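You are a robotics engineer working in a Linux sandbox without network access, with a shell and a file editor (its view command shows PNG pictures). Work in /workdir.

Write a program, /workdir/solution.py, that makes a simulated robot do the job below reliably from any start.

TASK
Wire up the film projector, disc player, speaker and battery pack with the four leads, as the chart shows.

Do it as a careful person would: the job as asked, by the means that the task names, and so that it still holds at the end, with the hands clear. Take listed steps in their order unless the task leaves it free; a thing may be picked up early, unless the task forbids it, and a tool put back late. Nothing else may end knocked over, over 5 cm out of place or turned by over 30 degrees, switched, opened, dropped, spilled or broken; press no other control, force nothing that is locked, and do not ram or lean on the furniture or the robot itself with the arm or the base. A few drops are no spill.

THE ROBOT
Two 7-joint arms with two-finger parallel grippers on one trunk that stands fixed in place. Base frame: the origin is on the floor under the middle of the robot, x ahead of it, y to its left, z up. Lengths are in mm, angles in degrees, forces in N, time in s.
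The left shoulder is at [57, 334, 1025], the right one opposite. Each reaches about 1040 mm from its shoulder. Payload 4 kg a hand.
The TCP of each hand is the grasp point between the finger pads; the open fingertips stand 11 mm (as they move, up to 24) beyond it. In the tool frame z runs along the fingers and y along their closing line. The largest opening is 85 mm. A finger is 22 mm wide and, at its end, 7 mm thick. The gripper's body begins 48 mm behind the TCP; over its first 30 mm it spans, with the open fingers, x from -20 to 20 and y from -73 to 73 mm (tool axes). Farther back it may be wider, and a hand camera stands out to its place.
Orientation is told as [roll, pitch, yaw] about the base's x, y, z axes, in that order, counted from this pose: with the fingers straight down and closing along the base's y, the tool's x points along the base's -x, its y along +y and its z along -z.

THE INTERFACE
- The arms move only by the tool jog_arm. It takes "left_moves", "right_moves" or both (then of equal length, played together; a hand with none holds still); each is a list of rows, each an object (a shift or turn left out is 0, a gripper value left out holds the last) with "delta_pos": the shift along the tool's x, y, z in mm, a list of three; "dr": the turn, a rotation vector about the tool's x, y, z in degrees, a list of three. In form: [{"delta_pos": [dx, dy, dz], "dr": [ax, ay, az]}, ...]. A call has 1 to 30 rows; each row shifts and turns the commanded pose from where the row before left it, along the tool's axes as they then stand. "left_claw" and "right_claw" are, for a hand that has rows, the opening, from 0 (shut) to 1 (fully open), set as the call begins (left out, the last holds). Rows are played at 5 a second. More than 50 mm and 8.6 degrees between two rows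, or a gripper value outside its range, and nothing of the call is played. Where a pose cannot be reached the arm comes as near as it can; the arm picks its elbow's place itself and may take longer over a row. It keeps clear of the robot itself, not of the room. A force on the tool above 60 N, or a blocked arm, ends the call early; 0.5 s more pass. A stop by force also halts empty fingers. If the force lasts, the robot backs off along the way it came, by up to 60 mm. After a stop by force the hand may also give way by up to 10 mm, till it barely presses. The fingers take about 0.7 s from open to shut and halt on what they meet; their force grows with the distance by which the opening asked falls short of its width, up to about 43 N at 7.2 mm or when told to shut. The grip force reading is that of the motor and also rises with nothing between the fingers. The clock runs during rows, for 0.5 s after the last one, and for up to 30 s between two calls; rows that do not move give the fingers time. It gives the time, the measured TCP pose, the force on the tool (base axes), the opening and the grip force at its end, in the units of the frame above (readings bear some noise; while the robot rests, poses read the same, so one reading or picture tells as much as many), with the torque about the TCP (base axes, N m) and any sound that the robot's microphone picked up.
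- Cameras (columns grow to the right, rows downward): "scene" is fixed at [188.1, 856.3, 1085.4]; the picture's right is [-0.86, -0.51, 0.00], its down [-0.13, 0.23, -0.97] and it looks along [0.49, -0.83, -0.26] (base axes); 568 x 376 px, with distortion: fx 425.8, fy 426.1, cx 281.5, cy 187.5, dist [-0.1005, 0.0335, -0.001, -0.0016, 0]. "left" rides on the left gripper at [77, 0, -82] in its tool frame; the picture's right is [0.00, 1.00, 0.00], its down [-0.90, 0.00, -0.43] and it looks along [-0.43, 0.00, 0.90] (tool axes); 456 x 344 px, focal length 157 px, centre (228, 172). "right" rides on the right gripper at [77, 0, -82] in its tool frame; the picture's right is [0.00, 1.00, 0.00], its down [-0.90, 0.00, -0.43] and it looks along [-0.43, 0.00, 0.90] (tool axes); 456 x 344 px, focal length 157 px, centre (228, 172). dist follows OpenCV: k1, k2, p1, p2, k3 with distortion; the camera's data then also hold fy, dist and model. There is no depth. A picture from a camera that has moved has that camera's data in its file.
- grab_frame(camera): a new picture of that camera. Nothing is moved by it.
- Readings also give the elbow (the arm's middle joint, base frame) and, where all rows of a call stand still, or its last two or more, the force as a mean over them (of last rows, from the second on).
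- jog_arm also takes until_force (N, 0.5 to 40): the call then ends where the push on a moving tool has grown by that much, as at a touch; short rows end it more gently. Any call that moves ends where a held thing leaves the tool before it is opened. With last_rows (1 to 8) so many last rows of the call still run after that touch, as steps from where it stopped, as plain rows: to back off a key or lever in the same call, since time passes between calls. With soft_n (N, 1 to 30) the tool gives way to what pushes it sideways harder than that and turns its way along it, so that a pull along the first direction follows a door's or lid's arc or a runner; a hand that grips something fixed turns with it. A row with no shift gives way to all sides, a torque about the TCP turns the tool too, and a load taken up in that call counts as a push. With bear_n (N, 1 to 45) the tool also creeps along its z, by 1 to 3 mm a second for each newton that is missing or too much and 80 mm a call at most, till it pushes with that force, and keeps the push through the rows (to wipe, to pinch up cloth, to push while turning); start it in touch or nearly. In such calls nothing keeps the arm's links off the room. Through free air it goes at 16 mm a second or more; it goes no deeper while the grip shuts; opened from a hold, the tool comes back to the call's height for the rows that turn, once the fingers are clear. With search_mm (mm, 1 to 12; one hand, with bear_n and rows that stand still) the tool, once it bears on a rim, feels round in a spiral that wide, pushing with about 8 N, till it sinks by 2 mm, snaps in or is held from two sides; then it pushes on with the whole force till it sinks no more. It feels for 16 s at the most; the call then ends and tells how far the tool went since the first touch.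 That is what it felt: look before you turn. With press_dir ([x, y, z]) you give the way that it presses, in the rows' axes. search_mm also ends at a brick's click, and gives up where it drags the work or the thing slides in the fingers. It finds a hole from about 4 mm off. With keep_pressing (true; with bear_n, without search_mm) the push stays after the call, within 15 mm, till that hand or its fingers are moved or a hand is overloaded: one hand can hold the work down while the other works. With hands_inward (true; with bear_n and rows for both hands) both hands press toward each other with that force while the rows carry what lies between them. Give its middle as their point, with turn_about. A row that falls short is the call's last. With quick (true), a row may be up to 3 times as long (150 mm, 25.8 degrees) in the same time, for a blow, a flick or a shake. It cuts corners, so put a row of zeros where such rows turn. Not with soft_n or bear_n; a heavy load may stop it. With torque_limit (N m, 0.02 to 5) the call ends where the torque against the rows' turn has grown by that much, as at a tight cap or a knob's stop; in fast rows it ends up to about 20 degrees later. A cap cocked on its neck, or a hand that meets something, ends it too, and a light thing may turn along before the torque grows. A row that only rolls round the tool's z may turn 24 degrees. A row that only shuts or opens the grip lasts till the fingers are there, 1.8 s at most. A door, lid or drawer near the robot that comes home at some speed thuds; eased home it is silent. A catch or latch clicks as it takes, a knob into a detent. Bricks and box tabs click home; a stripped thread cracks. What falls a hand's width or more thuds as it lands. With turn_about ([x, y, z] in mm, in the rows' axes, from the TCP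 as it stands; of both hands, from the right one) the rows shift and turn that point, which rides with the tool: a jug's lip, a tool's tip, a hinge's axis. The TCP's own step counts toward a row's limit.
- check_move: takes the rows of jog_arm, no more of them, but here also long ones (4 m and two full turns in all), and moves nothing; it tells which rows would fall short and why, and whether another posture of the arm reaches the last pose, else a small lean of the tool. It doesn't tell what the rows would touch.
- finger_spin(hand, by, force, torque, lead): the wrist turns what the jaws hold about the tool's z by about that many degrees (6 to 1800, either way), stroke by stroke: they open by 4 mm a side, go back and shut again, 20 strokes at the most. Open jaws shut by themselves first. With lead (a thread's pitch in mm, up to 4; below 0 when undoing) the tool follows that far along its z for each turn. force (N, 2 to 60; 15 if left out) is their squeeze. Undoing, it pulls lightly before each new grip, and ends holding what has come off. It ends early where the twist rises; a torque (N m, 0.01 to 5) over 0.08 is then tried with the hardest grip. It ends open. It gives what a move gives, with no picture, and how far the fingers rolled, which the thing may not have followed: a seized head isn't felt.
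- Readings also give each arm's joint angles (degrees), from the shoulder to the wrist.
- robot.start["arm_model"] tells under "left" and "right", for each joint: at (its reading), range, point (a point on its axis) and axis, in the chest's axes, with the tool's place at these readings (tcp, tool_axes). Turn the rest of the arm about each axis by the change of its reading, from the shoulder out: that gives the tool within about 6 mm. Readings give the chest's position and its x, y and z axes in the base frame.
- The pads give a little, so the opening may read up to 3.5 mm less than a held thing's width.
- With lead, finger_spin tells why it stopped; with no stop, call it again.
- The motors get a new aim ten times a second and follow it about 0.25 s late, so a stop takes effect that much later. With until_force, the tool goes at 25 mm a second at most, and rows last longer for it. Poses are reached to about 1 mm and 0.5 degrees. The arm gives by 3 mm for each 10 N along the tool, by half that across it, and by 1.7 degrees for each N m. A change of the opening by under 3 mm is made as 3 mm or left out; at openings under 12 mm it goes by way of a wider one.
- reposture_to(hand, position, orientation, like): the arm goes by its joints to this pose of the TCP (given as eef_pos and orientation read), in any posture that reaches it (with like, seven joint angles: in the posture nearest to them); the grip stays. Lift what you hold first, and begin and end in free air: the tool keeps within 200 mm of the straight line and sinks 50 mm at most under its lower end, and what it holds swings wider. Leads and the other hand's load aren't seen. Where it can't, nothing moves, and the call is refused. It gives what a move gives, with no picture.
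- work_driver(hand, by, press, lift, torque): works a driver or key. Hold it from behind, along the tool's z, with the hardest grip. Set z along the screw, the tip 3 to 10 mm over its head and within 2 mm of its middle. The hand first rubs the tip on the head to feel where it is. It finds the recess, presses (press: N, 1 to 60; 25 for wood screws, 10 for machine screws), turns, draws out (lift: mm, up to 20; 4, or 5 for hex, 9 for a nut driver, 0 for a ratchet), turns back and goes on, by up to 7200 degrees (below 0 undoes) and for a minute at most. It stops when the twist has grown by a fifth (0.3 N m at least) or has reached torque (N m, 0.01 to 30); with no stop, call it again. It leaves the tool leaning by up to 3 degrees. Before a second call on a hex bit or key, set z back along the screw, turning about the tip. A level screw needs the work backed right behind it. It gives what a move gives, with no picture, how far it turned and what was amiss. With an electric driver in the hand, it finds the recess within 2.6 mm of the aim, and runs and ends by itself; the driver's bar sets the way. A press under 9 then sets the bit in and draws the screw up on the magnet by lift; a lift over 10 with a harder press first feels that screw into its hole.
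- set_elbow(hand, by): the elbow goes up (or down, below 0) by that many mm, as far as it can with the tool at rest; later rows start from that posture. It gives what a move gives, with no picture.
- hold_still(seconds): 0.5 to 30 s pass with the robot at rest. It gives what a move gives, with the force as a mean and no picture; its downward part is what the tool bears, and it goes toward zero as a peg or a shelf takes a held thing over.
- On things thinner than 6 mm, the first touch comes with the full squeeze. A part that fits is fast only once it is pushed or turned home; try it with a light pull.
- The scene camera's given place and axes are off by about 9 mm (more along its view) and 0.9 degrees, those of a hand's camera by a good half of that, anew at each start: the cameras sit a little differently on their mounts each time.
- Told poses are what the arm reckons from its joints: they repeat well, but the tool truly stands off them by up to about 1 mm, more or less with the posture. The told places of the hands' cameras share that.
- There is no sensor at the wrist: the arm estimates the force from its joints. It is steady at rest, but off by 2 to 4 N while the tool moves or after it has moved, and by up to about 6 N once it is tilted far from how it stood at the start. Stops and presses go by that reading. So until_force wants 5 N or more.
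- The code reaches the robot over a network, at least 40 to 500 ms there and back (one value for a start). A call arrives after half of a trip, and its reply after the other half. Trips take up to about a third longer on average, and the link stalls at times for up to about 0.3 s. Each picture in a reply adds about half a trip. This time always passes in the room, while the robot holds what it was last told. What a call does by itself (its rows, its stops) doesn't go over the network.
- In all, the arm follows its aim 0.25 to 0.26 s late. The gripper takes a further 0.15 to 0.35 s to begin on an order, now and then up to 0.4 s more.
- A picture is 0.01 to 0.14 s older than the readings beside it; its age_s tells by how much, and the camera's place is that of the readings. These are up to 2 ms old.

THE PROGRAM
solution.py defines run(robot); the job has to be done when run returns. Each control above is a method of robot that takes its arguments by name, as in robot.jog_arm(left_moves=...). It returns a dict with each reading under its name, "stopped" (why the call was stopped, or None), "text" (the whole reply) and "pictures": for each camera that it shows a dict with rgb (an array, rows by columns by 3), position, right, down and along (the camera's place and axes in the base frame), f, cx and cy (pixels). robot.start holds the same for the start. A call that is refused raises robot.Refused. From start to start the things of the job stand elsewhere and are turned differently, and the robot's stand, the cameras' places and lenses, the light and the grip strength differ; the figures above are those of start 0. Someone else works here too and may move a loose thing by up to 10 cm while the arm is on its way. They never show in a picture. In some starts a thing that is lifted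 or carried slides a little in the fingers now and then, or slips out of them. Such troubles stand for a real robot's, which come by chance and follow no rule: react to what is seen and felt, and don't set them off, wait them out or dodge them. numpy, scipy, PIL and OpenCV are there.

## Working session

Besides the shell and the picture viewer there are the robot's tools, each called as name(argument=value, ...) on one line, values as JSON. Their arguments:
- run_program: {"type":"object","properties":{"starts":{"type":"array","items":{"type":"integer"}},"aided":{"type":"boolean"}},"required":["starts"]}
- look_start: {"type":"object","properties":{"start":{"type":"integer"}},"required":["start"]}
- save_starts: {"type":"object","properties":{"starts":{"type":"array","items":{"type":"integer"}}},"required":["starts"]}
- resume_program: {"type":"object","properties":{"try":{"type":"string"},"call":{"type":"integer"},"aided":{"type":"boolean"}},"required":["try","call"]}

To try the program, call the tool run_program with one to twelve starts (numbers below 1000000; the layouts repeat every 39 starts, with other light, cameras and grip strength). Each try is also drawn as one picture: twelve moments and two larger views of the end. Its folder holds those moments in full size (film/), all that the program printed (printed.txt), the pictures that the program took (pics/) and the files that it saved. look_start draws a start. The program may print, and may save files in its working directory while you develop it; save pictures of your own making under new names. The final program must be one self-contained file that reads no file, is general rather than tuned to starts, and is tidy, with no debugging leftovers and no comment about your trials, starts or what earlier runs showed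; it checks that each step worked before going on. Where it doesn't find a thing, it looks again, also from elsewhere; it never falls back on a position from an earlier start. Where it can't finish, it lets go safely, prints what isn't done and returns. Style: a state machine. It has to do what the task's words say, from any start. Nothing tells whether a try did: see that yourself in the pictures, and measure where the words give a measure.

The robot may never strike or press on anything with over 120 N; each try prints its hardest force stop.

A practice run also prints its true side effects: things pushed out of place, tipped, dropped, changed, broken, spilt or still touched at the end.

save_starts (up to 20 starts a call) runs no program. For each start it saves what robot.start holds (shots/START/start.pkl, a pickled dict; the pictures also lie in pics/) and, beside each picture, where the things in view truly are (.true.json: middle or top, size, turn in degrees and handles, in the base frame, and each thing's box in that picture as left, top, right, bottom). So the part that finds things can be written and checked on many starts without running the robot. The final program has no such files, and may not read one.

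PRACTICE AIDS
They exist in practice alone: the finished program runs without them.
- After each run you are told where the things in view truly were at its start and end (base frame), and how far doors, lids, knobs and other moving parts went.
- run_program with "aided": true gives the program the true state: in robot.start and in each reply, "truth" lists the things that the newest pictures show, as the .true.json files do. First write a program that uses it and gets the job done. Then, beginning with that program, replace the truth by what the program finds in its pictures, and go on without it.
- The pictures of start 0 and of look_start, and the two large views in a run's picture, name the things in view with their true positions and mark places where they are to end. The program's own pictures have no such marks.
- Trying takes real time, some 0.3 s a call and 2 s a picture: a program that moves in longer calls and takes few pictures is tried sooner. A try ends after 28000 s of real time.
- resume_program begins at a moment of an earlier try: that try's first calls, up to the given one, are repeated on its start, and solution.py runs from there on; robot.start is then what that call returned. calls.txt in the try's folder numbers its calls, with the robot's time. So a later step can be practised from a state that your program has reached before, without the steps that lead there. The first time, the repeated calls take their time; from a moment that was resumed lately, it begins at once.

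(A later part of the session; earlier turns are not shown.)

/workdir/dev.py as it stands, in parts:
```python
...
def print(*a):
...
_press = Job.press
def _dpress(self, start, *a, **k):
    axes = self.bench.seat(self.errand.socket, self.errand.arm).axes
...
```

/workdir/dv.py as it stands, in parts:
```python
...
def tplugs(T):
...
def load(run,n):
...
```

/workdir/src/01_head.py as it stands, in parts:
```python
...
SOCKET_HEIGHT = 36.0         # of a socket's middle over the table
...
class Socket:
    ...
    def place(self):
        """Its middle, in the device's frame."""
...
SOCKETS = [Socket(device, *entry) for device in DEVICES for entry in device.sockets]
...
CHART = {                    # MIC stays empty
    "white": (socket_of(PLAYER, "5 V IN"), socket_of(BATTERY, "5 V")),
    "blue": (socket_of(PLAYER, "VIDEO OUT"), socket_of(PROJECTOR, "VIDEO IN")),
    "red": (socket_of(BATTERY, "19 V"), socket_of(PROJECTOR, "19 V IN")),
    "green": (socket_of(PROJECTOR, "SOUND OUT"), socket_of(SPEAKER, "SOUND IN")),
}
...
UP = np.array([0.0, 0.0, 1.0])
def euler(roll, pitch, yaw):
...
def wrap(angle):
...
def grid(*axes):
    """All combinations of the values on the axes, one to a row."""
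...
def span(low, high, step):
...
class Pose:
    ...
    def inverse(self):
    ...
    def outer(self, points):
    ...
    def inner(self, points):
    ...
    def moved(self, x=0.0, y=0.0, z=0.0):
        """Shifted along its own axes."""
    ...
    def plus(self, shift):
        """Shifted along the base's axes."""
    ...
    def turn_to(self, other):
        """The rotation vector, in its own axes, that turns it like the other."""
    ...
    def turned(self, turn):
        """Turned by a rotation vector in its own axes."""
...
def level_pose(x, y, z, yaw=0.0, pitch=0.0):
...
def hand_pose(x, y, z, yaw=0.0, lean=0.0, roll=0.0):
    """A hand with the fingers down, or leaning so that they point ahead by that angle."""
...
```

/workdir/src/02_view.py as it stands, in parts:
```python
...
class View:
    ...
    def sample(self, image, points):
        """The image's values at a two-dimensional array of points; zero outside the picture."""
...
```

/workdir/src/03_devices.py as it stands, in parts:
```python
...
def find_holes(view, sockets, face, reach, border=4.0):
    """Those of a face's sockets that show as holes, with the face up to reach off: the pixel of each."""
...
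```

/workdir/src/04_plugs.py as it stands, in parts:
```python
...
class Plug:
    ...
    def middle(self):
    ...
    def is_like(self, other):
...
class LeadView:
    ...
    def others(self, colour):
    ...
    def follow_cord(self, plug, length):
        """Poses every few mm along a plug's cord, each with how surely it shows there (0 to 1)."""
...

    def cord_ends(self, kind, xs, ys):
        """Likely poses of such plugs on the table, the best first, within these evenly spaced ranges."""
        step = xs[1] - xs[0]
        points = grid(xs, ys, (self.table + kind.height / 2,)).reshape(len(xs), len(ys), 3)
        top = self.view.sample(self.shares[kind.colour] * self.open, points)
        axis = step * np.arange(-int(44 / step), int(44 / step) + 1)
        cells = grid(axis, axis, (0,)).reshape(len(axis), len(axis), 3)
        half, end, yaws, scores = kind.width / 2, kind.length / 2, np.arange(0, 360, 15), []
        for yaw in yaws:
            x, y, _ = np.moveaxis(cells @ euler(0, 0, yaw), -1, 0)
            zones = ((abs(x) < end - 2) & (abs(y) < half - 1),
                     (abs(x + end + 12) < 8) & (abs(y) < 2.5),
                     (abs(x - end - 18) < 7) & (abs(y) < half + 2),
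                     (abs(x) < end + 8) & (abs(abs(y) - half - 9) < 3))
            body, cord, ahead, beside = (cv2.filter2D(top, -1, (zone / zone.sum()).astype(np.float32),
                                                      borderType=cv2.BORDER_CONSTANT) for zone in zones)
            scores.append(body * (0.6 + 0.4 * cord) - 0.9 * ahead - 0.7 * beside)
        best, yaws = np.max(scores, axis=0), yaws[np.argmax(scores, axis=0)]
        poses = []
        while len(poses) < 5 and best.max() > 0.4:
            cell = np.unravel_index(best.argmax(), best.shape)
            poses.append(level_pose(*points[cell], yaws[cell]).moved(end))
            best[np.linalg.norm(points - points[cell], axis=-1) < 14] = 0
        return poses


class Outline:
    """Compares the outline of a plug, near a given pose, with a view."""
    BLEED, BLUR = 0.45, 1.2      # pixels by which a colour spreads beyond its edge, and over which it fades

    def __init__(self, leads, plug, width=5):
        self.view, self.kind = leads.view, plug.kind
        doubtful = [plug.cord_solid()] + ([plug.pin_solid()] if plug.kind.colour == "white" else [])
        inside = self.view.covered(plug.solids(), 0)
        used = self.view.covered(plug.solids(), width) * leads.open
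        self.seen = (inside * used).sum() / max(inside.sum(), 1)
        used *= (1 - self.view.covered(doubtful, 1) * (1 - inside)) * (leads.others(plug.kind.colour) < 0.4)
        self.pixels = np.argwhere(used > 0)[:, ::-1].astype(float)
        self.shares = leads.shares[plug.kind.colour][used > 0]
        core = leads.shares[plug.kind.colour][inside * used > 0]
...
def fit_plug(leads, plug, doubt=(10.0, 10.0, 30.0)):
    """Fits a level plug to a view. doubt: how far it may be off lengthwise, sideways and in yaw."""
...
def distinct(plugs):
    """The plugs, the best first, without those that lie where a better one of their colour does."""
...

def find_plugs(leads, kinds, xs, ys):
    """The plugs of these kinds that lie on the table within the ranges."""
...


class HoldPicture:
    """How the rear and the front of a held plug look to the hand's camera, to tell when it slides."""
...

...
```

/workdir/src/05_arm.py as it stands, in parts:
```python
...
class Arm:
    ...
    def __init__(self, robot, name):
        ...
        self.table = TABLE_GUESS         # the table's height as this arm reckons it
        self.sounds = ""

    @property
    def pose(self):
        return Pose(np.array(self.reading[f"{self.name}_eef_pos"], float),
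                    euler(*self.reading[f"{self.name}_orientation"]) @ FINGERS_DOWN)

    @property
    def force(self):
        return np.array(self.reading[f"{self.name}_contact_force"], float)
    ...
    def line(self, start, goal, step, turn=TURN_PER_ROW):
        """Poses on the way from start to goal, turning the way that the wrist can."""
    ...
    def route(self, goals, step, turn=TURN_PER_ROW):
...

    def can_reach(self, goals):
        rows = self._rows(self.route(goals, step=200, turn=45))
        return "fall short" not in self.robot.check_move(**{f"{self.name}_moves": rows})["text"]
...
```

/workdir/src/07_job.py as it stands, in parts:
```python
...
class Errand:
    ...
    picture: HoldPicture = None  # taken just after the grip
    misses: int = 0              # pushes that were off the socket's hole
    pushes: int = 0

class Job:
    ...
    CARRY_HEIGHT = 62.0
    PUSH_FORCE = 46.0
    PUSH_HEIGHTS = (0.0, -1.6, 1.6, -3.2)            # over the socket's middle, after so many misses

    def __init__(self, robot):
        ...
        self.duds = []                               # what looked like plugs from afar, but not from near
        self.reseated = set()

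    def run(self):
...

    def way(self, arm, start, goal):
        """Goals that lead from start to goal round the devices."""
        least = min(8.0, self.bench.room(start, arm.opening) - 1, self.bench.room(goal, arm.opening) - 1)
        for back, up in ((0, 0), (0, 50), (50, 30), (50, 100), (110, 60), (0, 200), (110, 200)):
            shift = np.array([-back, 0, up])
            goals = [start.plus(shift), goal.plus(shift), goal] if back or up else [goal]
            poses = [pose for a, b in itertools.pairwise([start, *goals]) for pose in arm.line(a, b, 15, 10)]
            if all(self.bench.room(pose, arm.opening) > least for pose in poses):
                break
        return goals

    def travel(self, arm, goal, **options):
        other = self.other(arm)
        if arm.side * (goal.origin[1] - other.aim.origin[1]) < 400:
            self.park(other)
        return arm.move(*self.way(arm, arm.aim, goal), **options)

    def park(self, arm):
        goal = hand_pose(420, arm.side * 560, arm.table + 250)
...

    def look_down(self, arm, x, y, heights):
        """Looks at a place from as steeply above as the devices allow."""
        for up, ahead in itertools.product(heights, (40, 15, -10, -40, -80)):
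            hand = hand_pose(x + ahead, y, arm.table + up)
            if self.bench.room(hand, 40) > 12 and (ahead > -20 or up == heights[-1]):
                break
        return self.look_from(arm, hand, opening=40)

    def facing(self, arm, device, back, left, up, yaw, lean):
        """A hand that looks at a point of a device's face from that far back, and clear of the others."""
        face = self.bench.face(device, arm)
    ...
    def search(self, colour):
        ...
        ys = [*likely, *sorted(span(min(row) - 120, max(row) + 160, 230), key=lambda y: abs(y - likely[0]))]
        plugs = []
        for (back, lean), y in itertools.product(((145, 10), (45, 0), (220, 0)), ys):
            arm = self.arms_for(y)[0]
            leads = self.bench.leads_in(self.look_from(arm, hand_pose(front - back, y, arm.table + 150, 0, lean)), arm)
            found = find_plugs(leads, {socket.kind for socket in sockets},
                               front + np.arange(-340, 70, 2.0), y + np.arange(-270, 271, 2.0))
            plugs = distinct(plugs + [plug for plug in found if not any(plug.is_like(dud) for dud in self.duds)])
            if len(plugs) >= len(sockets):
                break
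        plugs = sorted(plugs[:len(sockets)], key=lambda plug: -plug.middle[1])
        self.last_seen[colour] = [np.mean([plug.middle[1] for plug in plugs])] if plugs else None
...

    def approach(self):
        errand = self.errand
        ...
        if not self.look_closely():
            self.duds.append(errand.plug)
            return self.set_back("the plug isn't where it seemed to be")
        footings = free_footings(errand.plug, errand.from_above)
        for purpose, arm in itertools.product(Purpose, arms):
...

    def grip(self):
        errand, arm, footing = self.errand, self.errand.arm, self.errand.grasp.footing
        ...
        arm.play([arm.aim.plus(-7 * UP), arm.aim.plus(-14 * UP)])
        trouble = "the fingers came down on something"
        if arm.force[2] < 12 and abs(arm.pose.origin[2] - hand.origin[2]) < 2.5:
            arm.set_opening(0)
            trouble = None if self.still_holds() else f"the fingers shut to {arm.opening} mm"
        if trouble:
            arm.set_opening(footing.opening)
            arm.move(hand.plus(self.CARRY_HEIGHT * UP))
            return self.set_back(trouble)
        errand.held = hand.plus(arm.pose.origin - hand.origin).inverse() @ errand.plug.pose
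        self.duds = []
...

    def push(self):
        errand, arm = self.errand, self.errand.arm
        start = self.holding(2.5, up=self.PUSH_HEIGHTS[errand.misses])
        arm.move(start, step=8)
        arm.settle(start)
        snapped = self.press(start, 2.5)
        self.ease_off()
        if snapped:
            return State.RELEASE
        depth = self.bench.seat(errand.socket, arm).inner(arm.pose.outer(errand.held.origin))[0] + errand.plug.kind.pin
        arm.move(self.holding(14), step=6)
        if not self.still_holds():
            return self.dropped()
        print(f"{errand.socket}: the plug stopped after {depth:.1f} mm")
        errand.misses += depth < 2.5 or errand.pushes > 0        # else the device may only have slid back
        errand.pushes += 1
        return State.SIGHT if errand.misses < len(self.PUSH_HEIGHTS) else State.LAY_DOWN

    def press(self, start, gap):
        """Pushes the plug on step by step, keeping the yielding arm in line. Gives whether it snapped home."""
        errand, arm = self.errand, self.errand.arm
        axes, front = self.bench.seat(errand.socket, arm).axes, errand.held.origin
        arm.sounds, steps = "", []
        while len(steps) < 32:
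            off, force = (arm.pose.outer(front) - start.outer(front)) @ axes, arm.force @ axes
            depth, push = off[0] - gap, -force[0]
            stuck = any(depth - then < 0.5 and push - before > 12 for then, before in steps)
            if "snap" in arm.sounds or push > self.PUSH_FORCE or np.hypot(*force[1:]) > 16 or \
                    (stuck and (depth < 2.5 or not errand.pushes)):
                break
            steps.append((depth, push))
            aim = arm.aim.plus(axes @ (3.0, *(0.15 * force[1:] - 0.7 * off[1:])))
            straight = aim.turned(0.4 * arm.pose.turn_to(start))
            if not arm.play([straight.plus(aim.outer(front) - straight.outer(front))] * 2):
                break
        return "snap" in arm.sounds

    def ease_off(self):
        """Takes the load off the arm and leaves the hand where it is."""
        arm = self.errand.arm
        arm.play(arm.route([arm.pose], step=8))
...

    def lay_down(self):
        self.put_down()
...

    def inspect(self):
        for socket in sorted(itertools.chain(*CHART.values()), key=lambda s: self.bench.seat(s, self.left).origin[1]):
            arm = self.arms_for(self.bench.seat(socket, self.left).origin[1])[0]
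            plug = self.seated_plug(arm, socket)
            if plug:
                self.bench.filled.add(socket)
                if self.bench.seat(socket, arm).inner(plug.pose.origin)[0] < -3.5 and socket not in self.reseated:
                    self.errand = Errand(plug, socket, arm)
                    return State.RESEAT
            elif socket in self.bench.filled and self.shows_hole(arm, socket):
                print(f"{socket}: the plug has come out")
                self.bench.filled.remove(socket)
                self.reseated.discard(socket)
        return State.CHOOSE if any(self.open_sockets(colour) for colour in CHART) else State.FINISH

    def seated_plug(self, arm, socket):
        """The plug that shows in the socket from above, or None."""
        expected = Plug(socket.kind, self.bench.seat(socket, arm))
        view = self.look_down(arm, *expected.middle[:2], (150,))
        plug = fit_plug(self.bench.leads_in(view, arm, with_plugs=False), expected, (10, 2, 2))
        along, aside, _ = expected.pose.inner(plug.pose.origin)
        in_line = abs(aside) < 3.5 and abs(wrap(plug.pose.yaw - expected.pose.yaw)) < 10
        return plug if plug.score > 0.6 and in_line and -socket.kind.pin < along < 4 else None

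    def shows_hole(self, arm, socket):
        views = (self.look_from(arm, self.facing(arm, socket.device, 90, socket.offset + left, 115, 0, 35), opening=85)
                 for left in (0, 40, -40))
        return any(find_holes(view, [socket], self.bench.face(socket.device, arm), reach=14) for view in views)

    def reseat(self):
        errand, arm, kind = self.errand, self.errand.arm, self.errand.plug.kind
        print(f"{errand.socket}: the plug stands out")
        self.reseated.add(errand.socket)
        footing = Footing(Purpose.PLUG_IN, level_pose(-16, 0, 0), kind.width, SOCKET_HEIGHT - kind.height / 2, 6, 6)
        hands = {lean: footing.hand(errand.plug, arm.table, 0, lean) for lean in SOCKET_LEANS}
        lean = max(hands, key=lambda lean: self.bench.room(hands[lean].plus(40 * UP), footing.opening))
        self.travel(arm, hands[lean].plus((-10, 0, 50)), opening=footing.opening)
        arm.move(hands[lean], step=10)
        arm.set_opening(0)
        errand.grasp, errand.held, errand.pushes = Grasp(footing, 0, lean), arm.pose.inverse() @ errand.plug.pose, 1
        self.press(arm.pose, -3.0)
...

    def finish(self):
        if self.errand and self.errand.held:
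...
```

```bash
cd /workdir && grep -h '#press.*FAIL' runs/013_start18/dev.txt runs/013_start19/dev.txt runs/013_start35/dev.txt | cut -c1-330 | head -8; echo; grep -h '#press.*SNAP' runs/013_start18/dev.txt | cut -c1-260 | head -5; grep -n -A12 '#press jack FAIL' runs/013_start18/dev.txt | cut -c1-170 | head -40
```

```text
  #press jack FAIL   maxF 37 lat [ 5.1 10. ] off [0.7 1.2] -0.0:1 2.3:4 3.6:7 5.7:6 6.4:10 6.5:16 6.5:21 8.4:24 8.4:27 8.4:32 8.5:34 8.5:37
  #press HDMI FAIL   maxF 27 lat [3. 4.] off [2.3 0.8] -1.3:5 -1.2:8 0.3:10 3.5:11 8.3:8 8.8:12 8.9:18 8.9:22 9.0:27
  #press jack FAIL   maxF 37 lat [ 1.6 17.1] off [0.4 3. ] -1.6:5 -1.3:10 0.5:11 8.7:3 10.4:7 10.3:14 10.4:21 14.1:20 16.0:21 20.3:19 22.6:21 22.7:27 22.7:31 22.6:37
  #press barrel FAIL  stopped in row 2 (left hand): the arm was blocked (hand on s maxF 33 lat [ 3.4 14.6] off [1.2 2.1] 0.2:1 1.7:4 2.9:8 3.5:12 4.4:17 6.6:18 7.2:22 9.9:22 13.1:22 14.4:28 15.1:29 15.0:29 15.0:30 15.1:32 15.0:33 15.0:32 15.0:33 15.2:4
  #press jack FAIL  stopped in row 2 (right hand): the held thing left the tool; maxF 20 lat [2.2 3.8] off [2.9 6.2] -2.5:7 -2.5:11 -2.5:17 -0.4:20 12.1:1
  #press barrel FAIL  stopped in row 2 (left hand): the force on the tool passed i maxF 33 lat [1.9 5.5] off [0.8 0.6] -2.6:4 -2.5:11 -2.4:18 -2.4:22 -1.0:25 1.9:24 2.8:29 2.9:27 2.8:33 2.7:0
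  #press HDMI FAIL   maxF 15 lat [3.1 2.8] off [0.1 0.2] -1.7:4 -1.7:10 -1.8:15
  #press jack FAIL  stopped in row 2 (right hand): the force on the tool passed  maxF 32 lat [1.5 4. ] off [1.3 1.5] -2.5:4 -2.5:9 -2.5:15 -2.4:19 -2.1:24 -1.7:29 -1.2:32 2.7:32 5.9:31 8.4:31 8.4:-1

  #press barrel SNAP snap  maxF 16 lat [1.7 1.8] off [1.  1.1] -0.4:2 1.2:6 1.7:8 3.2:10 4.0:13 4.5:16 8.6:15
  #press barrel SNAP snap  maxF 14 lat [1.2 1.8] off [1.  2.2] -0.2:1 1.9:4 2.8:8 4.4:9 4.9:14 5.8:14 9.8:12
  #press jack SNAP snap  maxF 16 lat [1.  2.2] off [0.4 1.6] 0.2:2 2.9:3 4.6:6 7.5:7 8.3:10 9.7:12 10.0:16 13.9:13
  #press HDMI SNAP snap  maxF 16 lat [2.  2.9] off [1.3 0.6] -0.4:3 0.8:6 1.6:10 2.9:13 3.6:16 8.4:13
  #press HDMI SNAP snap  maxF 15 lat [1.5 2.3] off [0.6 0.3] -0.4:3 1.3:7 1.8:11 3.2:13 6.2:13 8.3:15
31:  #press jack FAIL   maxF 37 lat [ 5.1 10. ] off [0.7 1.2] -0.0:1 2.3:4 3.6:7 5.7:6 6.4:10 6.5:16 6.5:21 8.4:24 8.4:27 8.4:32 8.5:34 8.5:37
32-  #MOVE SHORT right [ 676.  -417.5  800.3    0.4   27.1   -0. ] [ 682.3 -416.5  798.9    0.3   26.7    0. ] [ 1.   2.1 -0.8] stopped in row 3 (right hand): the held th
33-SOUND IN of the speaker: the plug has slipped out of the fingers
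34-  #push -> CHOOSE v50 t=222 right
35-  #search green [('jack', array([ 589.3, -204.5]), 71, 0.89), ('jack', array([ 710. , -416.7]), -1, 0.76)]
36-  #plan right PLUG_IN [-14.5   0. ] 0.8 6 6 [ 585.7 -213.3  770.2   70.8   20. ]
37-  #hold w 10.9 None true-est [ 1.1  0.7 -3.3] dyaw -0 dpitch 0
38-  #grip -> SIGHT v60 t=267 right
39-  #hold w 10.9 [-0.8 -1. ] true-est [-0.6  0.8 -3.4] dyaw 4 dpitch 0
40-  #sees True [ 730.  -196.3   -0.3] [ 730. -195.   -0.] true-est [ 0.5  0.9 -3.3] dyaw -1 dpitch 0
41-  #sees True [ 730.3 -196.1   -0.3] [ 730. -195.   -0.] true-est [-0.3  1.1 -2.7] dyaw -1 dpitch -0
42-  #press jack SNAP snap  maxF 16 lat [1.  2.2] off [0.4 1.6] 0.2:2 2.9:3 4.6:6 7.5:7 8.3:10 9.7:12 10.0:16 13.9:13
43-  #push -> RELEASE v63 t=286 right
--
115:  #press jack FAIL   maxF 37 lat [ 1.6 17.1] off [0.4 3. ] -1.6:5 -1.3:10 0.5:11 8.7:3 10.4:7 10.3:14 10.4:21 14.1:20 16.0:21 20.3:19 22.6:21 22.7:27 22.7:31 22.6:37
116-  #reseat -> RELEASE v118 t=618 right
117-SOUND IN of the speaker: plugged in
118-  #seated SOUND IN of the speaker v119 (array([-11.4,   0.9,   0. ]), 0.81, 'true-est [ 4.1  2.  -2.8] dyaw 0 dpitch -1')
119-  #seated SOUND OUT of the film projector v120 (array([-0.9,  0.1,  0. ]), 0.85, 'true-est [ 1.6  0.9 -2.8] dyaw 0 dpitch 0')
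120-  #seated VIDEO IN of the film projector v121 (array([0.3, 0.4, 0. ]), 0.89, 'true-est [-0.2  1.7 -2.8] dyaw -1 dpitch 0')
121-  #MOVE SHORT right [ 757.3 -101.   892.8    0.    -0.     0. ] [ 756.3 -165.9  893.7    0.1    0.4    0. ] [-0.4  0.7 -0.8] 
122-  #seated 19 V IN of the film projector v122 (array([-2. , -0.6,  0. ]), 0.86, 'true-est [ 1.2  1.8 -2.8] dyaw 1 dpitch -1')
123-  #MOVE SHORT left [734.2   0.1 890.3   0.   -0.    0. ] [718.6  38.3 887.8  -0.    1.3   0.1] [-0.2  0.4 -0.5] 
124-  #seated 19 V of the battery pack v123 (array([-2.4, -0.2,  0. ]), 0.84, 'true-est [ 2.7 -1.9 -0.3] dyaw -0 dpitch -1')
125-  #MOVE SHORT left [734.8  66.1 890.3   0.   -0.    0. ] [722.7  47.8 888.6  -0.1   1.3   0.1] [ 0.2 -0.5  0.2] 
126-  #seated 5 V of the battery pack v124 (array([-3. , -0.3,  0. ]), 0.84, 'true-est [ 2.7 -0.9 -0.3] dyaw 0 dpitch 0')
127-  #seated VIDEO OUT of the disc player v125 (array([-1.2,  0.5,  0. ]), 0.89, 'true-est [ 2.8 -1.8 -0.3] dyaw 0 dpitch 0')
```

```bash
cd /workdir && sed -n 22,31p runs/013_start18/dev.txt | cut -c1-200; cat t8.py; python3 t8.py 013_start18 green 46 52; python3 - <<'E'
import pickle
for n in (49,50,51,52,117,118,119):
    d=pickle.load(open('runs/013_start18/v%03d.pkl'%n,'rb'))
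    print(n,d['state'],[(t['name'],t['centre'],t['yaw'],t.get('tilt')) for t in d['truth'] if t['name'] in('speaker','green plug')])
E
```

```text
  #push -> RELEASE v43 t=169 right
19 V IN of the film projector: plugged in
  #search green [('jack', array([625.9, -81.3]), 47, 0.82), ('jack', array([ 650.8, -333.1]), -38, 0.76)]
  #plan right PLUG_IN [-14.5   0. ] 0.8 6 6 [ 641.3 -325.5  770.3  -37.6   27. ]
  #hold w 10.9 None true-est [ 0.5  0.8 -3.3] dyaw 2 dpitch 0
  #grip -> SIGHT v47 t=192 right
  #hold w 9.9 [-3.2 -2. ] true-est [ 0.2  1.1 -4.2] dyaw 0 dpitch -3
  #sees True [ 730.9 -417.4   -0.7] [ 730. -415.   -0.] true-est [ 1.1  1.6 -3.9] dyaw 1 dpitch -2
  #sees True [ 730.4 -417.1    0.4] [ 730. -415.   -0.] true-est [ 0.5  1.6 -4. ] dyaw 1 dpitch -3
  #press jack FAIL   maxF 37 lat [ 5.1 10. ] off [0.7 1.2] -0.0:1 2.3:4 3.6:7 5.7:6 6.4:10 6.5:16 6.5:21 8.4:24 8.4:27 8.4:32 8.5:34 8.5:37
from dv import *
import sys
run=sys.argv[1]; col=sys.argv[2]; a,b=int(sys.argv[3]),int(sys.argv[4])
last=None
for n in range(a,b+1):
    d=pickle.load(open(f'/workdir/runs/{run}'+'/v%03d.pkl'%n,'rb'))
    s=[(np.round(t['centre']).tolist(),round(t['yaw']+90)) for t in d['truth'] if t['name']==col+' plug']
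    if s!=last: print(n,d['state'],d['arm'],np.round(hand_place(Pose(*d['hand']))),s)
    last=s
46 grip right [ 642. -324.  818.  -38.   27.    0.] [([625.0, -81.0, 747.0], 49), ([651.0, -332.0, 746.0], -37)]
47 grip right [ 639. -324.  770.  -38.   27.    0.] [([625.0, -81.0, 747.0], 49), ([651.0, -332.0, 745.0], -36)]
48 sight right [ 632. -355.  828.   -0.    7.    0.] [([622.0, -80.0, 747.0], 55), ([637.0, -354.0, 799.0], 0)]
49 sight right [ 637. -356.  832.    0.   32.   -0.] [([609.0, -85.0, 747.0], 84), ([655.0, -354.0, 808.0], 1)]
50 sight right [ 674. -416.  800.   -1.   27.   -0.] [([587.0, -200.0, 746.0], 64), ([689.0, -415.0, 774.0], 0)]
51 choose right [ 563. -416.  893.    0.   10.    0.] [([588.0, -202.0, 746.0], 71), ([714.0, -415.0, 775.0], 0)]
49 sight [('green plug', [609.0, -85.0, 747.0], -6.0, 81), ('green plug', [655.0, -354.0, 808.0], -89.0, 97), ('speaker', [810.0, -415.0, 825.0], -90.0, 0)]
50 sight [('green plug', [587.0, -200.0, 746.0], -26.0, 90), ('green plug', [689.0, -415.0, 774.0], -90.0, 93), ('speaker', [810.0, -415.0, 825.0], -90.0, 0)]
51 choose [('green plug', [588.0, -202.0, 746.0], -19.0, 90), ('green plug', [714.0, -415.0, 775.0], -90.0, 94), ('speaker', [811.0, -415.0, 825.0], -90.0, 0)]
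52 choose [('green plug', [588.0, -202.0, 746.0], -19.0, 90), ('green plug', [714.0, -415.0, 775.0], -90.0, 94), ('speaker', [811.0, -415.0, 825.0], -90.0, 0)]
117 sight [('green plug', [718.0, -290.0, 776.0], -90.0, 90), ('green plug', [673.0, -419.0, 777.0], -87.0, 90), ('speaker', [795.0, -414.0, 825.0], -88.0, 0)]
118 inspect [('green plug', [718.0, -290.0, 776.0], -90.0, 90), ('green plug', [705.0, -417.0, 776.0], -87.0, 90), ('speaker', [797.0, -414.0, 825.0], -88.0, 0)]
119 inspect [('green plug', [718.0, -290.0, 776.0], -90.0, 90), ('green plug', [717.0, -416.0, 776.0], -89.0, 91), ('speaker', [809.0, -414.0, 825.0], -88.0, 0)]
```

```bash
cd /workdir && cat mkset.py t17.py t18.py t19.py t20.py
```

```text
# picks views with loose plugs for offline tests
from dv import *
import sys,os
out=[]
for run in sys.argv[1:]:
  for f in sorted(glob.glob(f'runs/{run}_start*')):
    seen=set()
    for p in sorted(glob.glob(f+'/v*.pkl')):
        d=pickle.load(open(p,'rb'))
        if d['state'] not in ('choose','approach') or d['mount'] is None: continue
        key=(d['arm'],tuple(np.round(d['hand'][0]/15)),tuple(sorted(tuple(np.round(np.array(t['centre'])/8)) for t in d['truth'] if 'plug' in t['name'])))
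        if key in seen or len(seen)>45: continue
        seen.add(key); out.append((f.split('/')[1],int(p[-7:-4]),d['state']))
pickle.dump(out,open('tmp/set.pkl','wb')); print(len(out))
from dv import *
from multiprocessing import Pool
cv2.setNumThreads(1)
def one(a):
    d=load(a[0],a[1]); v=d['v']; b=d['bench']; L=b.leads_in(v,d['A']); out=[]; x,y,_=v.hand.origin; T=tplugs(d['T'])
    xs,ys=(b.front+np.arange(-340,70,2.),y+np.arange(-270,271,2.)) if a[2]=='choose' else (x-25+np.arange(-70,71,2.),y+np.arange(-70,71,2.))
    for col in CHART:
        kinds={s.kind for s in CHART[col] if s not in b.filled}
        if not kinds: continue
        fits=[fit_plug(L,Plug(k,pose)) for k in kinds for pose in L.cord_ends(k,xs,ys)]
        fits=distinct([f for f in fits if f.score>0.45])
        tp=[t for t in T if t.kind.colour==col and t.middle[2]<765]; got=set()
        for f in fits:
            m=[i for i,t in enumerate(tp) if np.linalg.norm((t.middle-f.middle)[:2])<9 and (abs(wrap(t.pose.yaw-f.pose.yaw))<25 or t.kind.is_round and abs(t.pose.yaw)>70)]
            got|=set(m)
            cord=np.mean([s for _,s in L.follow_cord(f,20)])
            pin=v.sample(L.shares['white']*L.open,f.pose.outer(grid(span(3,f.kind.pin+2,1),(-2,-1,0,1,2),(0,)))[None]).max()
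            out.append(dict(a=a,col=col,true=bool(m),kindok=bool(m) and tp[m[0]].kind is f.kind,score=f.score,cord=cord,pin=pin,plug=(f.kind.name,f.pose.origin,f.pose.axes),seen=Outline(L,f).seen))
        for i,t in enumerate(tp):
            if i not in got and xs[8]<t.middle[0]<xs[-8] and ys[8]<t.middle[1]<ys[-8] and Outline(L,t).seen>0.8:
                out.append(dict(a=a,col=col,true=True,kindok=True,score=0,cord=0,pin=0,plug=(t.kind.name,t.pose.origin,t.pose.axes),seen=1))
    return out
if __name__=='__main__':
    R=sum(Pool().map(one,pickle.load(open('tmp/set.pkl','rb'))),[]); pickle.dump(R,open('tmp/det.pkl','wb'))
import pickle,numpy as np
np.set_printoptions(precision=2,suppress=True,linewidth=160)
R=pickle.load(open('tmp/det.pkl','rb'))
for col in ('white','blue','red','green'):
  for st in ('choose','approach'):
    S=[r for r in R if r['col']==col and r['a'][2]==st]; f=lambda r:r['score']*(0.6+0.4*r['cord'])
    t=[r for r in S if r['true']]; n=[r for r in S if not r['true']]
    print(col,st,'true',len(t),'missed',sum(r['score']==0 for r in t),'wrongkind',sum(not r['kindok'] for r in t),np.percentile([f(r) for r in t if r['score']],(1,5,20,50)),'pin',np.percentile([r['pin'] for r in t if r['score']],(2,10,50)),'| false',len(n),np.sort([f(r) for r in n])[::-1][:8],'n>.65',sum(f(r)>.65 for r in n))
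from dv import *
import sys
R=pickle.load(open('tmp/det.pkl','rb')); f=lambda r:r['score']*(0.6+0.4*r['cord'])
S=[r for r in R if eval(sys.argv[1])]; ims=[]; last=set()
for r in S:
    key=(r['a'][0],r['col'],tuple(np.round(r['plug'][1][:2]/25)))
    if key in last or len(ims)>=int(sys.argv[2]): continue
    last.add(key)
    d=load(*r['a'][:2]); v=d['v']; L=d['bench'].leads_in(v,d['A']); p=Plug([k for k in KINDS if k.name==r['plug'][0]][0],Pose(*r['plug'][1:]))
    im=np.hstack([crop(v,draw(v,[p],2),p.middle,2,(40,40)),crop(v,draw(v,[],2,shareim(L)),p.middle,2,(40,40))]).copy()
    cv2.putText(im,'%s %d %s %s %.2f c%.1f p%.1f'%(r['a'][0].replace('start',''),r['a'][1],'T' if r['true'] else 'F',r['plug'][0][-3:],f(r),r['cord'],r['pin']),(2,12),0,0.42,(255,255,0),1); ims.append(im)
mont(ims,'tmp/m.png',5); print(len(S))
from dv import *
R=pickle.load(open('tmp/det.pkl','rb'))
for r in R:
    if r['score']==0:
        d=load(*r['a'][:2]); v=d['v']; b=d['bench']; L=b.leads_in(v,d['A']); p=Plug([k for k in KINDS if k.name==r['plug'][0]][0],Pose(*r['plug'][1:]))
        x,y,_=p.middle
        print(r['a'],p.kind.name,np.round(p.middle),round(p.pose.yaw),'fit',round(fit_plug(L,p).score,2),[(np.round(q.origin[:2]-p.pose.origin[:2]).tolist(),round(q.yaw)) for q in L.cord_ends(p.kind,x+np.arange(-70,71,2.),y+np.arange(-70,71,2.))])
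```

```bash
cd /workdir && cp dev_full.py dev.py && python3 - <<'E'
def sub(p, pairs):
    s=open(p).read()
    for a,b in pairs:
        assert s.count(a)==1,(p,a,s.count(a))
        s=s.replace(a,b)
    open(p,'w').write(s)
def block(p,a,b,new):
    s=open(p).read(); i=s.index(a); j=s.index(b,i) if b else len(s)
    open(p,'w').write(s[:i]+new+s[j:])

# ---- plugs
block('src/04_plugs.py','    def cord_ends(self','class Outline:','''    def cord_ends(self, kind, xs, ys):
        """Likely poses of such plugs on the table, the best first, within these evenly spaced ranges."""
        step = xs[1] - xs[0]
        points = grid(xs, ys, (self.table + kind.height / 2,)).reshape(len(xs), len(ys), 3)
        own = self.view.sample(self.shares[kind.colour] * self.open, points)
        crossing = cv2.dilate((self.others(kind.colour) * self.open > 0.5).astype(np.float32), np.ones((3, 3)))
        maybe = np.maximum(own, 0.7 * self.view.sample(crossing, points))
        axis = step * np.arange(-int(44 / step), int(44 / step) + 1)
        cells = grid(axis, axis, (0,)).reshape(len(axis), len(axis), 3)
        half, end, yaws, scores = kind.width / 2, kind.length / 2, np.arange(0, 360, 15), []

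        def mean(image, zone):
            return cv2.filter2D(image, -1, (zone / zone.sum()).astype(np.float32), borderType=cv2.BORDER_CONSTANT)

        for yaw in yaws:
            x, y, _ = np.moveaxis(cells @ euler(0, 0, yaw), -1, 0)
            inside = (abs(x) < end - 2) & (abs(y) < half - 1)
            body = np.minimum(mean(maybe, inside), 2 * mean(own, inside))
            cord = mean(maybe, (abs(x + end + 12) < 8) & (abs(y) < 2.5))
            ahead = mean(own, (abs(x - end - 18) < 7) & (abs(y) < half + 2))
            beside = mean(own, (abs(x) < end + 8) & (abs(abs(y) - half - 9) < 3))
            scores.append(body * (0.6 + 0.4 * cord) - 0.9 * ahead - 0.7 * beside)
        best, yaws = np.max(scores, axis=0), yaws[np.argmax(scores, axis=0)]
        poses = []
        while len(poses) < 7 and best.max() > 0.35:
            cell = np.unravel_index(best.argmax(), best.shape)
            poses.append(level_pose(*points[cell], yaws[cell]).moved(end))
            best[np.linalg.norm(points - points[cell], axis=-1) < 14] = 0
        return poses

    def credit(self, plug):
        """From 0.5 to 1: how well a cord shows behind the plug, and a bright pin before a round one."""
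        cord = np.mean([sure for _, sure in self.follow_cord(plug, 20)])
        tip = plug.pose.outer(grid(span(3, plug.kind.pin + 2, 1), span(-2, 2, 1), (0,)))[None]
        pin = self.view.sample(self.shares["white"] * self.open, tip).max() / 0.3 if plug.kind.is_round else 1.0
        return (0.6 + 0.4 * cord) * (0.85 + 0.15 * min(1.0, pin))


''')
block('src/04_plugs.py','def find_plugs(','class HoldPicture:','''def find_plugs(leads, kinds, xs, ys, duds=()):
    """The plugs of these kinds that lie on the table within the ranges, other than the duds."""
    fits = [fit_plug(leads, Plug(kind, pose)) for kind in kinds for pose in leads.cord_ends(kind, xs, ys)]
    fits = [replace(plug, score=plug.score * leads.credit(plug)) for plug in fits if plug.score > 0.5]
    return distinct([plug for plug in fits if plug.score > 0.56 and not any(plug.is_like(dud) for dud in duds)])


''')

# ---- arm
sub('src/05_arm.py',[('''        self.sounds = ""

    @property
    def pose''','''        self.sounds = ""
        model = robot.start["arm_model"][name]
        shoulder, elbow, wrist = np.array(model["point"])[1::2]
        self.shoulder = shoulder + robot.start["chest position"]
        self.length = np.linalg.norm(elbow - shoulder) + np.linalg.norm(wrist - elbow)
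        self.hand_length = np.linalg.norm(wrist - model["tcp"])

    @property
    def pose'''),
('''    def can_reach(self, goals):
''','''    def is_near(self, hand):
        """Whether the arm is long enough for the pose, with a little to spare."""
        return np.linalg.norm(hand.outer((0, 0, -self.hand_length)) - self.shoulder) < self.length - 8

    def within_reach(self, hand):
        """The pose, drawn back as far as the arm's length asks for."""
        return next(filter(self.is_near, (hand.plus((-back, 0, 0)) for back in range(0, 400, 5))), hand)

    def can_reach(self, goals):
''')])

# ---- job
J='src/07_job.py'
sub(J,[('''    misses: int = 0              # pushes that were off the socket's hole
''','''    offset: tuple = (0.0, 0.0)   # where the next push aims: to the left of and above the socket's middle
    misses: int = 0              # pushes that were off the socket's hole
'''),
('''    PUSH_FORCE = 46.0
    PUSH_HEIGHTS = (0.0, -1.6, 1.6, -3.2)            # over the socket's middle, after so many misses
''','''    MOST_MISSES = 4                                  # with one grip
    OFFSETS = ((0, -1.6), (0, 1.6), (1.8, 0), (-1.8, 0), (0, -3.2))      # tried in turn after misses
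'''),
('''        self.reseated = set()
''','''        self.offsets = {socket: itertools.cycle(self.OFFSETS) for socket in SOCKETS}
        self.reseats = collections.Counter()         # by socket
''')])
block(J,'    def way(self','    def park(self','''    def way(self, arm, start, goal):
        """Goals that lead from start to goal round the devices."""
        least = min(8.0, self.bench.room(start, arm.opening) - 1, self.bench.room(goal, arm.opening) - 1)
        for back, up in ((0, 0), (0, 50), (50, 30), (50, 100), (110, 60), (0, 200), (110, 200)):
            shift = np.array([-back, 0, up])
            goals = [arm.within_reach(pose.plus(shift)) for pose in (start, goal) if back or up] + [goal]
            poses = [pose for a, b in itertools.pairwise([start, *goals]) for pose in arm.line(a, b, 15, 10)]
            if all(self.bench.room(pose, arm.opening) > least for pose in poses):
                break
        return goals

    def travel(self, arm, goal, **options):
        other = self.other(arm)
        if arm.side * (goal.origin[1] - other.aim.origin[1]) < 400:
            self.park(other)
        return arm.move(*self.way(arm, arm.aim, arm.within_reach(goal)), **options)

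''')
block(J,'    def look_down(self','    def facing(self','''    def look_down(self, arm, x, y, heights):
        """Looks at a place from as steeply above as the devices and the arm's length allow."""
        stands = [(up, ahead) for up in heights for ahead in (40, 15, -10)] + [(heights[-1], -40), (heights[-1], -80)]
        for (up, ahead), lean in itertools.product(stands, (0, 12, 24)):
            hand = hand_pose(x + ahead + 0.8 * lean, y, arm.table + up + lean, 0, lean)
            if arm.is_near(hand) and self.bench.room(hand, 40) > 12:
                break
        return self.look_from(arm, hand, opening=40)

''')
block(J,'        plugs = []\n        for (back, lean), y in','        plugs = sorted(plugs[:len(sockets)]','''        plugs = []
        for count, ((back, lean), y) in enumerate(itertools.product(((145, 10), (45, 0), (220, 0)), ys), 1):
            arm = self.arms_for(y)[0]
            view = self.look_from(arm, hand_pose(front - back, y, arm.table + 150, 0, lean))
            xs, ys_near = front + np.arange(-340, 70, 2.0), y + np.arange(-270, 271, 2.0)
            kinds = {socket.kind for socket in sockets}
            plugs = distinct(plugs + find_plugs(self.bench.leads_in(view, arm), kinds, xs, ys_near, self.duds))
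            if sum(plug.score > 0.72 or count >= len(ys) for plug in plugs) >= len(sockets):
                break
''')
block(J,'    def approach(self','    def grip(self','''    def arms_for_errand(self):
        plug, seat = self.errand.plug, self.bench.seat(self.errand.socket, self.left)
        arms = self.arms_for((plug.middle[1] + seat.origin[1]) / 2 + 1.5 * plug.pose.yaw)
        return [arm for arm in arms if arm.side * plug.middle[1] > -260]

    def approach(self):
        errand = self.errand
        if not self.look_closely():
            return self.dud("the plug isn't where it seemed to be")
        footings = free_footings(errand.plug, errand.from_above)
        for purpose, arm in itertools.product(Purpose, self.arms_for_errand()):
            end = self.bench.seat(errand.socket, arm) if purpose is Purpose.PLUG_IN else level_pose(*errand.plug.pose.origin)
            if purpose is Purpose.PLUG_IN and arm.side * end.origin[1] < -220:
                continue
            grasps = grasps_for(errand.plug, footings, purpose, errand.socket, arm, self.bench)
            for grasp in itertools.islice(grasps, 3 if purpose is Purpose.PLUG_IN else 8):
                hand = grasp.hand(errand.plug, arm)
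                if arm.can_reach([hand, end @ errand.plug.pose.inverse() @ hand]):
                    errand.arm, errand.grasp = arm, grasp
                    return State.GRIP
        return self.set_back("there is no room for the fingers at the plug")

    def look_closely(self):
        """Whether the errand's plug shows from above at its place. Notes its place and its kind more exactly."""
        errand, (x, y, _) = self.errand, self.errand.plug.middle
        arms = self.arms_for_errand()
        arm = next((arm for arm in arms if arm.is_near(hand_pose(x + 30, y, arm.table + 110, 0, 24))), arms[0])
        errand.from_above = self.bench.leads_in(self.look_down(arm, x, y, (85, 150)), arm)
        sockets = {socket.kind: socket for socket in (*self.open_sockets(errand.plug.kind.colour), errand.socket)}
        near = np.arange(-70, 71, 2.0)
        for found in find_plugs(errand.from_above, sockets, x + near, y + near, self.duds):
            if np.linalg.norm(found.middle - errand.plug.middle) < 13:
                errand.plug, errand.socket = found, sockets[found.kind]
                return True
        return False

''')
sub(J,[('''    def arms_for_errand(self):''','''    def dud(self, reason):
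        self.duds.append(self.errand.plug)
        return self.set_back(reason)

    def arms_for_errand(self):'''),
('''                self.duds.append(errand.plug)
                return self.set_back("the plug isn't where it seemed to be")
            errand.plug = plug''','''                return self.dud("the plug isn't where it seemed to be")
            errand.plug = plug'''),
('''        trouble = "the fingers came down on something"
        if arm.force[2] < 12 and abs(arm.pose.origin[2] - hand.origin[2]) < 2.5:
            arm.set_opening(0)
            trouble = None if self.still_holds() else f"the fingers shut to {arm.opening} mm"
        if trouble:
            arm.set_opening(footing.opening)
            arm.move(hand.plus(self.CARRY_HEIGHT * UP))
            return self.set_back(trouble)
''','''        if arm.force[2] > 12 or abs(arm.pose.origin[2] - hand.origin[2]) > 2.5:
            arm.move(hand.plus(self.CARRY_HEIGHT * UP))
            return self.set_back("the fingers came down on something")
        arm.set_opening(0)
        if not self.still_holds():
            width = arm.opening
            arm.set_opening(footing.opening)
            arm.move(hand.plus(self.CARRY_HEIGHT * UP))
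            return self.dud(f"the fingers shut to {width} mm")
''')])
block(J,'    def push(self','    def lay_down(self','''    def push(self):
        errand, arm = self.errand, self.errand.arm
        start = self.holding(2.5, *errand.offset)
        arm.move(start, step=8)
        arm.settle(start)
        if self.press(start, 2.5, most_force=46, most_depth=errand.plug.kind.pin + 40):
            self.note_give()
            return State.RELEASE
        pushed, seat = arm.pose, self.bench.seat(errand.socket, arm)
        depth = seat.inner(pushed.outer(errand.held.origin))[0] + errand.plug.kind.pin
        print(f"{errand.socket}: the plug stopped after {depth:.1f} mm")
        arm.move(arm.aim.plus(seat.axes @ (-8, 0, 0)), step=4)
        if np.linalg.norm(arm.pose.origin - pushed.origin) < 4:              # it sticks in the socket
            self.ease_off()
            self.withdraw()
            return State.RESEAT
        arm.move(self.holding(14), step=6)
        if not self.still_holds():
            return self.dropped()
        if depth < 2.5 or errand.pushes:                                     # else the device may only have slid back
            errand.misses += 1
            errand.offset = next(self.offsets[errand.socket])
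        errand.pushes += 1
        return State.SIGHT if errand.misses < self.MOST_MISSES else State.LAY_DOWN

    def press(self, start, gap, most_force, most_depth):
        """Pushes the plug on step by step, keeping the yielding arm in line. Gives whether it snapped home."""
        errand, arm = self.errand, self.errand.arm
        axes, front = self.bench.seat(errand.socket, arm).axes, errand.held.origin
        arm.sounds, steps = "", []
        while len(steps) < 32:
            off, force = (arm.pose.outer(front) - start.outer(front)) @ axes, arm.force @ axes
            depth, push = off[0] - gap, -force[0]
            stuck = any(depth - then < 0.5 and push - before > 12 for then, before in steps)
            if "snap" in arm.sounds or push > most_force or depth > most_depth or np.hypot(*force[1:]) > 16 or \\
                    (stuck and (depth < 2.5 or not errand.pushes)):
                break
            steps.append((depth, push))
            aim = arm.aim.plus(axes @ (3.0, *(0.15 * force[1:] - 0.7 * off[1:])))
            straight = aim.turned(0.4 * arm.pose.turn_to(start))
            if not arm.play([straight.plus(aim.outer(front) - straight.outer(front))] * 2):
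                break
        self.ease_off()
        return "snap" in arm.sounds

    def ease_off(self):
        """Takes the load off the arm and leaves the hand where it is."""
        arm = self.errand.arm
        arm.play(arm.route([arm.pose], step=8))

    def note_give(self):
        """Notes how far the device has slid back under the push."""
        errand, device = self.errand, self.errand.socket.device
        given = self.bench.seat(errand.socket, errand.arm).inner(errand.arm.pose.outer(errand.held.origin))[0]
        if given > 1.5:
            self.bench.faces[device] = self.bench.faces[device].moved(given)

    def withdraw(self):
        """Lets go of a plug in its socket and draws the hand up and back."""
        arm, axes = self.errand.arm, self.bench.faces[self.errand.socket.device].axes
        self.let_go()
        arm.move(arm.aim.plus(axes @ (-4, 0, 25)), arm.aim.plus(axes @ (-20, 0, 60)), step=30)

    def release(self):
        self.withdraw()
        self.bench.filled.add(self.errand.socket)
        print(f"{self.errand.socket}: plugged in")
        return State.CHOOSE

''')
block(J,'    def inspect(self','    def finish(self','''    def inspect(self):
        for socket in sorted(itertools.chain(*CHART.values()), key=lambda s: self.bench.seat(s, self.left).origin[1]):
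            seat = self.bench.seat(socket, self.left)
            arm = self.arms_for(seat.origin[1])[0]
            plug = self.seated_plug(arm, socket)
            if plug and (socket not in self.bench.filled or seat.inner(plug.pose.origin)[0] < -7):
                if self.reseats[socket] < 2:
                    self.errand = Errand(plug, socket, arm)
                    return State.RESEAT
            elif not plug and socket in self.bench.filled and self.shows_hole(arm, socket):
                print(f"{socket}: the plug has come out")
                self.bench.filled.remove(socket)
        return State.CHOOSE if any(self.open_sockets(colour) for colour in CHART) else State.FINISH

    def seated_plug(self, arm, socket):
        """The plug that shows in the socket from above, or None."""
        expected = Plug(socket.kind, self.bench.seat(socket, arm))
        view = self.look_down(arm, *expected.middle[:2], (150,))
        plug = fit_plug(self.bench.leads_in(view, arm, with_plugs=False), expected, (10, 2, 2))
        along, aside, _ = expected.pose.inner(plug.pose.origin)
        in_line = abs(aside) < 3.5 and abs(wrap(plug.pose.yaw - expected.pose.yaw)) < 10
        return plug if plug.score > 0.55 and in_line and -socket.kind.pin - 5 < along < 12 else None

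    def shows_hole(self, arm, socket):
        views = (self.look_from(arm, self.facing(arm, socket.device, 90, socket.offset + left, 115, 0, 35), opening=85)
                 for left in (0, 40, -40))
        return any(find_holes(view, [socket], self.bench.face(socket.device, arm), reach=14) for view in views)

    def reseat(self):
        """Takes a plug that is in its socket anew, in line with the socket, and presses it home."""
        errand, arm, socket = self.errand, self.errand.arm, self.errand.socket
        self.reseats[socket] += 1
        plug, seat = self.seated_plug(arm, socket), self.bench.seat(socket, arm)
        if not plug:
            return self.set_back("the plug isn't in the socket")
        out = -seat.inner(plug.pose.origin)[0]
        errand.plug = Plug(socket.kind, seat.moved(-out))
        footing = Footing(Purpose.PLUG_IN, level_pose(-18, 0, 0), socket.kind.width,
                          SOCKET_HEIGHT - socket.kind.height / 2, 6, 6)
        hands = {lean: footing.hand(errand.plug, arm.table, 0, lean) for lean in SOCKET_LEANS}
        lean = max(hands, key=lambda lean: self.bench.room(hands[lean].plus(40 * UP), footing.opening))
        self.travel(arm, hands[lean].plus((-10, 0, 50)), opening=footing.opening)
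        arm.move(hands[lean], step=10, until_force=10)
        arm.set_opening(0)
        errand.grasp, errand.held, errand.pushes = Grasp(footing, 0, lean), arm.pose.inverse() @ errand.plug.pose, 1
        if not self.still_holds():
            self.withdraw()
            return self.set_back("the plug isn't in the socket")
        self.press(arm.pose, -3.0, most_force=27, most_depth=max(out, 0) + 7)
        return State.RELEASE

''')
E
sed -i "s/^def _dpress(self, start, \*a, \*\*k):/def _dpress(self, start, *a, **k):/" dev.py
sh mk.sh; python3 -c "import solution"
cat > t17.py <<'E'
from dv import *
from multiprocessing import Pool
cv2.setNumThreads(1)
def one(a):
    d=load(a[0],a[1]); v=d['v']; b=d['bench']; L=b.leads_in(v,d['A']); out=[]; x,y,_=v.hand.origin; T=tplugs(d['T'])
    xs,ys=(b.front+np.arange(-340,70,2.),y+np.arange(-270,271,2.)) if a[2]=='choose' else (x-25+np.arange(-70,71,2.),y+np.arange(-70,71,2.))
    for col in CHART:
        kinds={s.kind for s in CHART[col] if s not in b.filled}
        if not kinds: continue
        fits=find_plugs(L,kinds,xs,ys)
        tp=[t for t in T if t.kind.colour==col and t.middle[2]<765]; got=set()
        for f in fits:
            m=[i for i,t in enumerate(tp) if np.linalg.norm((t.middle-f.middle)[:2])<9 and (abs(wrap(t.pose.yaw-f.pose.yaw))<25 or t.kind.is_round and abs(t.pose.yaw)>70)]
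            got|=set(m)
            out.append(dict(a=a,col=col,true=bool(m),kindok=bool(m) and tp[m[0]].kind is f.kind,score=f.score,cord=1,pin=1,plug=(f.kind.name,f.pose.origin,f.pose.axes),seen=Outline(L,f).seen))
        for i,t in enumerate(tp):
            if i not in got and xs[8]<t.middle[0]<xs[-8] and ys[8]<t.middle[1]<ys[-8] and Outline(L,t).seen>0.8:
                out.append(dict(a=a,col=col,true=True,kindok=True,score=0,cord=0,pin=0,plug=(t.kind.name,t.pose.origin,t.pose.axes),seen=1))
    return out
if __name__=='__main__':
    R=sum(Pool().map(one,pickle.load(open('tmp/set.pkl','rb'))),[]); pickle.dump(R,open('tmp/det.pkl','wb'))
E
python3 t18.py | cut -c1-200; time python3 t17.py; python3 t18.py | cut -c1-200
```

```text
white choose true 180 missed 10 wrongkind 16 [0.68 0.73 0.83 0.86] pin [0.03 0.55 0.74] | false 75 [0.78 0.69 0.69 0.63 0.63 0.63 0.63 0.62] n>.65 3
white approach true 51 missed 2 wrongkind 0 [0.77 0.79 0.85 0.89] pin [0.02 0.22 0.58] | false 15 [0.59 0.57 0.57 0.56 0.55 0.54 0.54 0.52] n>.65 0
blue choose true 152 missed 0 wrongkind 0 [0.82 0.86 0.88 0.89] pin [0.   0.09 0.43] | false 0 [] n>.65 0
blue approach true 49 missed 0 wrongkind 0 [0.91 0.92 0.92 0.93] pin [0.4  0.44 0.7 ] | false 0 [] n>.65 0
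red choose true 74 missed 5 wrongkind 0 [0.63 0.66 0.75 0.86] pin [0.   0.02 0.44] | false 66 [0.8  0.74 0.74 0.63 0.63 0.62 0.61 0.61] n>.65 3
red approach true 34 missed 0 wrongkind 0 [0.72 0.77 0.86 0.89] pin [0.17 0.5  0.79] | false 13 [0.82 0.65 0.62 0.57 0.56 0.55 0.53 0.53] n>.65 2
green choose true 86 missed 0 wrongkind 0 [0.79 0.83 0.85 0.87] pin [0.   0.09 0.36] | false 25 [0.75 0.73 0.69 0.62 0.6  0.59 0.57 0.57] n>.65 3
green approach true 35 missed 0 wrongkind 0 [0.86 0.86 0.89 0.91] pin [0.32 0.37 0.63] | false 10 [0.79 0.76 0.54 0.54 0.54 0.5  0.5  0.48] n>.65 2
white choose true 180 missed 3 wrongkind 17 [0.62 0.67 0.82 0.86] pin [1. 1. 1.] | false 35 [0.79 0.78 0.76 0.73 0.7  0.69 0.63 0.63] n>.65 6
white approach true 51 missed 0 wrongkind 0 [0.74 0.78 0.83 0.89] pin [1. 1. 1.] | false 22 [0.72 0.7  0.7  0.69 0.68 0.67 0.64 0.63] n>.65 6
blue choose true 153 missed 0 wrongkind 0 [0.82 0.86 0.88 0.89] pin [1. 1. 1.] | false 1 [0.59] n>.65 0
blue approach true 50 missed 0 wrongkind 0 [0.91 0.92 0.92 0.93] pin [1. 1. 1.] | false 1 [0.58] n>.65 0
red choose true 75 missed 1 wrongkind 0 [0.64 0.66 0.71 0.78] pin [1. 1. 1.] | false 3 [0.64 0.63 0.59] n>.65 0
red approach true 34 missed 0 wrongkind 0 [0.71 0.74 0.86 0.89] pin [1. 1. 1.] | false 3 [0.7  0.59 0.57] n>.65 1
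green choose true 87 missed 0 wrongkind 0 [0.69 0.74 0.81 0.86] pin [1. 1. 1.] | false 5 [0.63 0.62 0.62 0.62 0.58] n>.65 0
green approach true 35 missed 0 wrongkind 0 [0.86 0.86 0.89 0.91] pin [1. 1. 1.] | false 2 [0.67 0.64] n>.65 1
real	3m19.544s
user	6m18.853s
sys	0m3.305s
```

```bash
cd /workdir && python3 t19.py "not r['true'] and r['score']>0.62 or r['score']==0" 20; python3 t20.py | cut -c1-200
```

```text
33
('012_start23', 131, 'choose') barrel [603. -56. 746.] -98 fit 0.66 [([4.0, 45.0], 90), ([6.0, -0.0], -90)]
('013_start28', 292, 'choose') USB-A [663. 304. 752.] 10 fit 0.77 [([6.0, 1.0], 15), ([-80.0, -35.0], -150), ([-34.0, -2.0], 180), ([-46.0, -7.0], 60)]
('013_start28', 346, 'choose') USB-A [654. 279. 752.] 0 fit 0.77 [([6.0, 2.0], 0), ([-66.0, 0.0], 180), ([-34.0, 7.0], 165), ([-86.0, -13.0], -165)]
('013_start28', 383, 'choose') USB-A [661. 302. 753.] 13 fit 0.74 [([5.0, 6.0], 30), ([-63.0, -22.0], -165), ([-45.0, -18.0], -165), ([-82.0, -43.0], -150), ([-34.0, -7.0], 180)]
```

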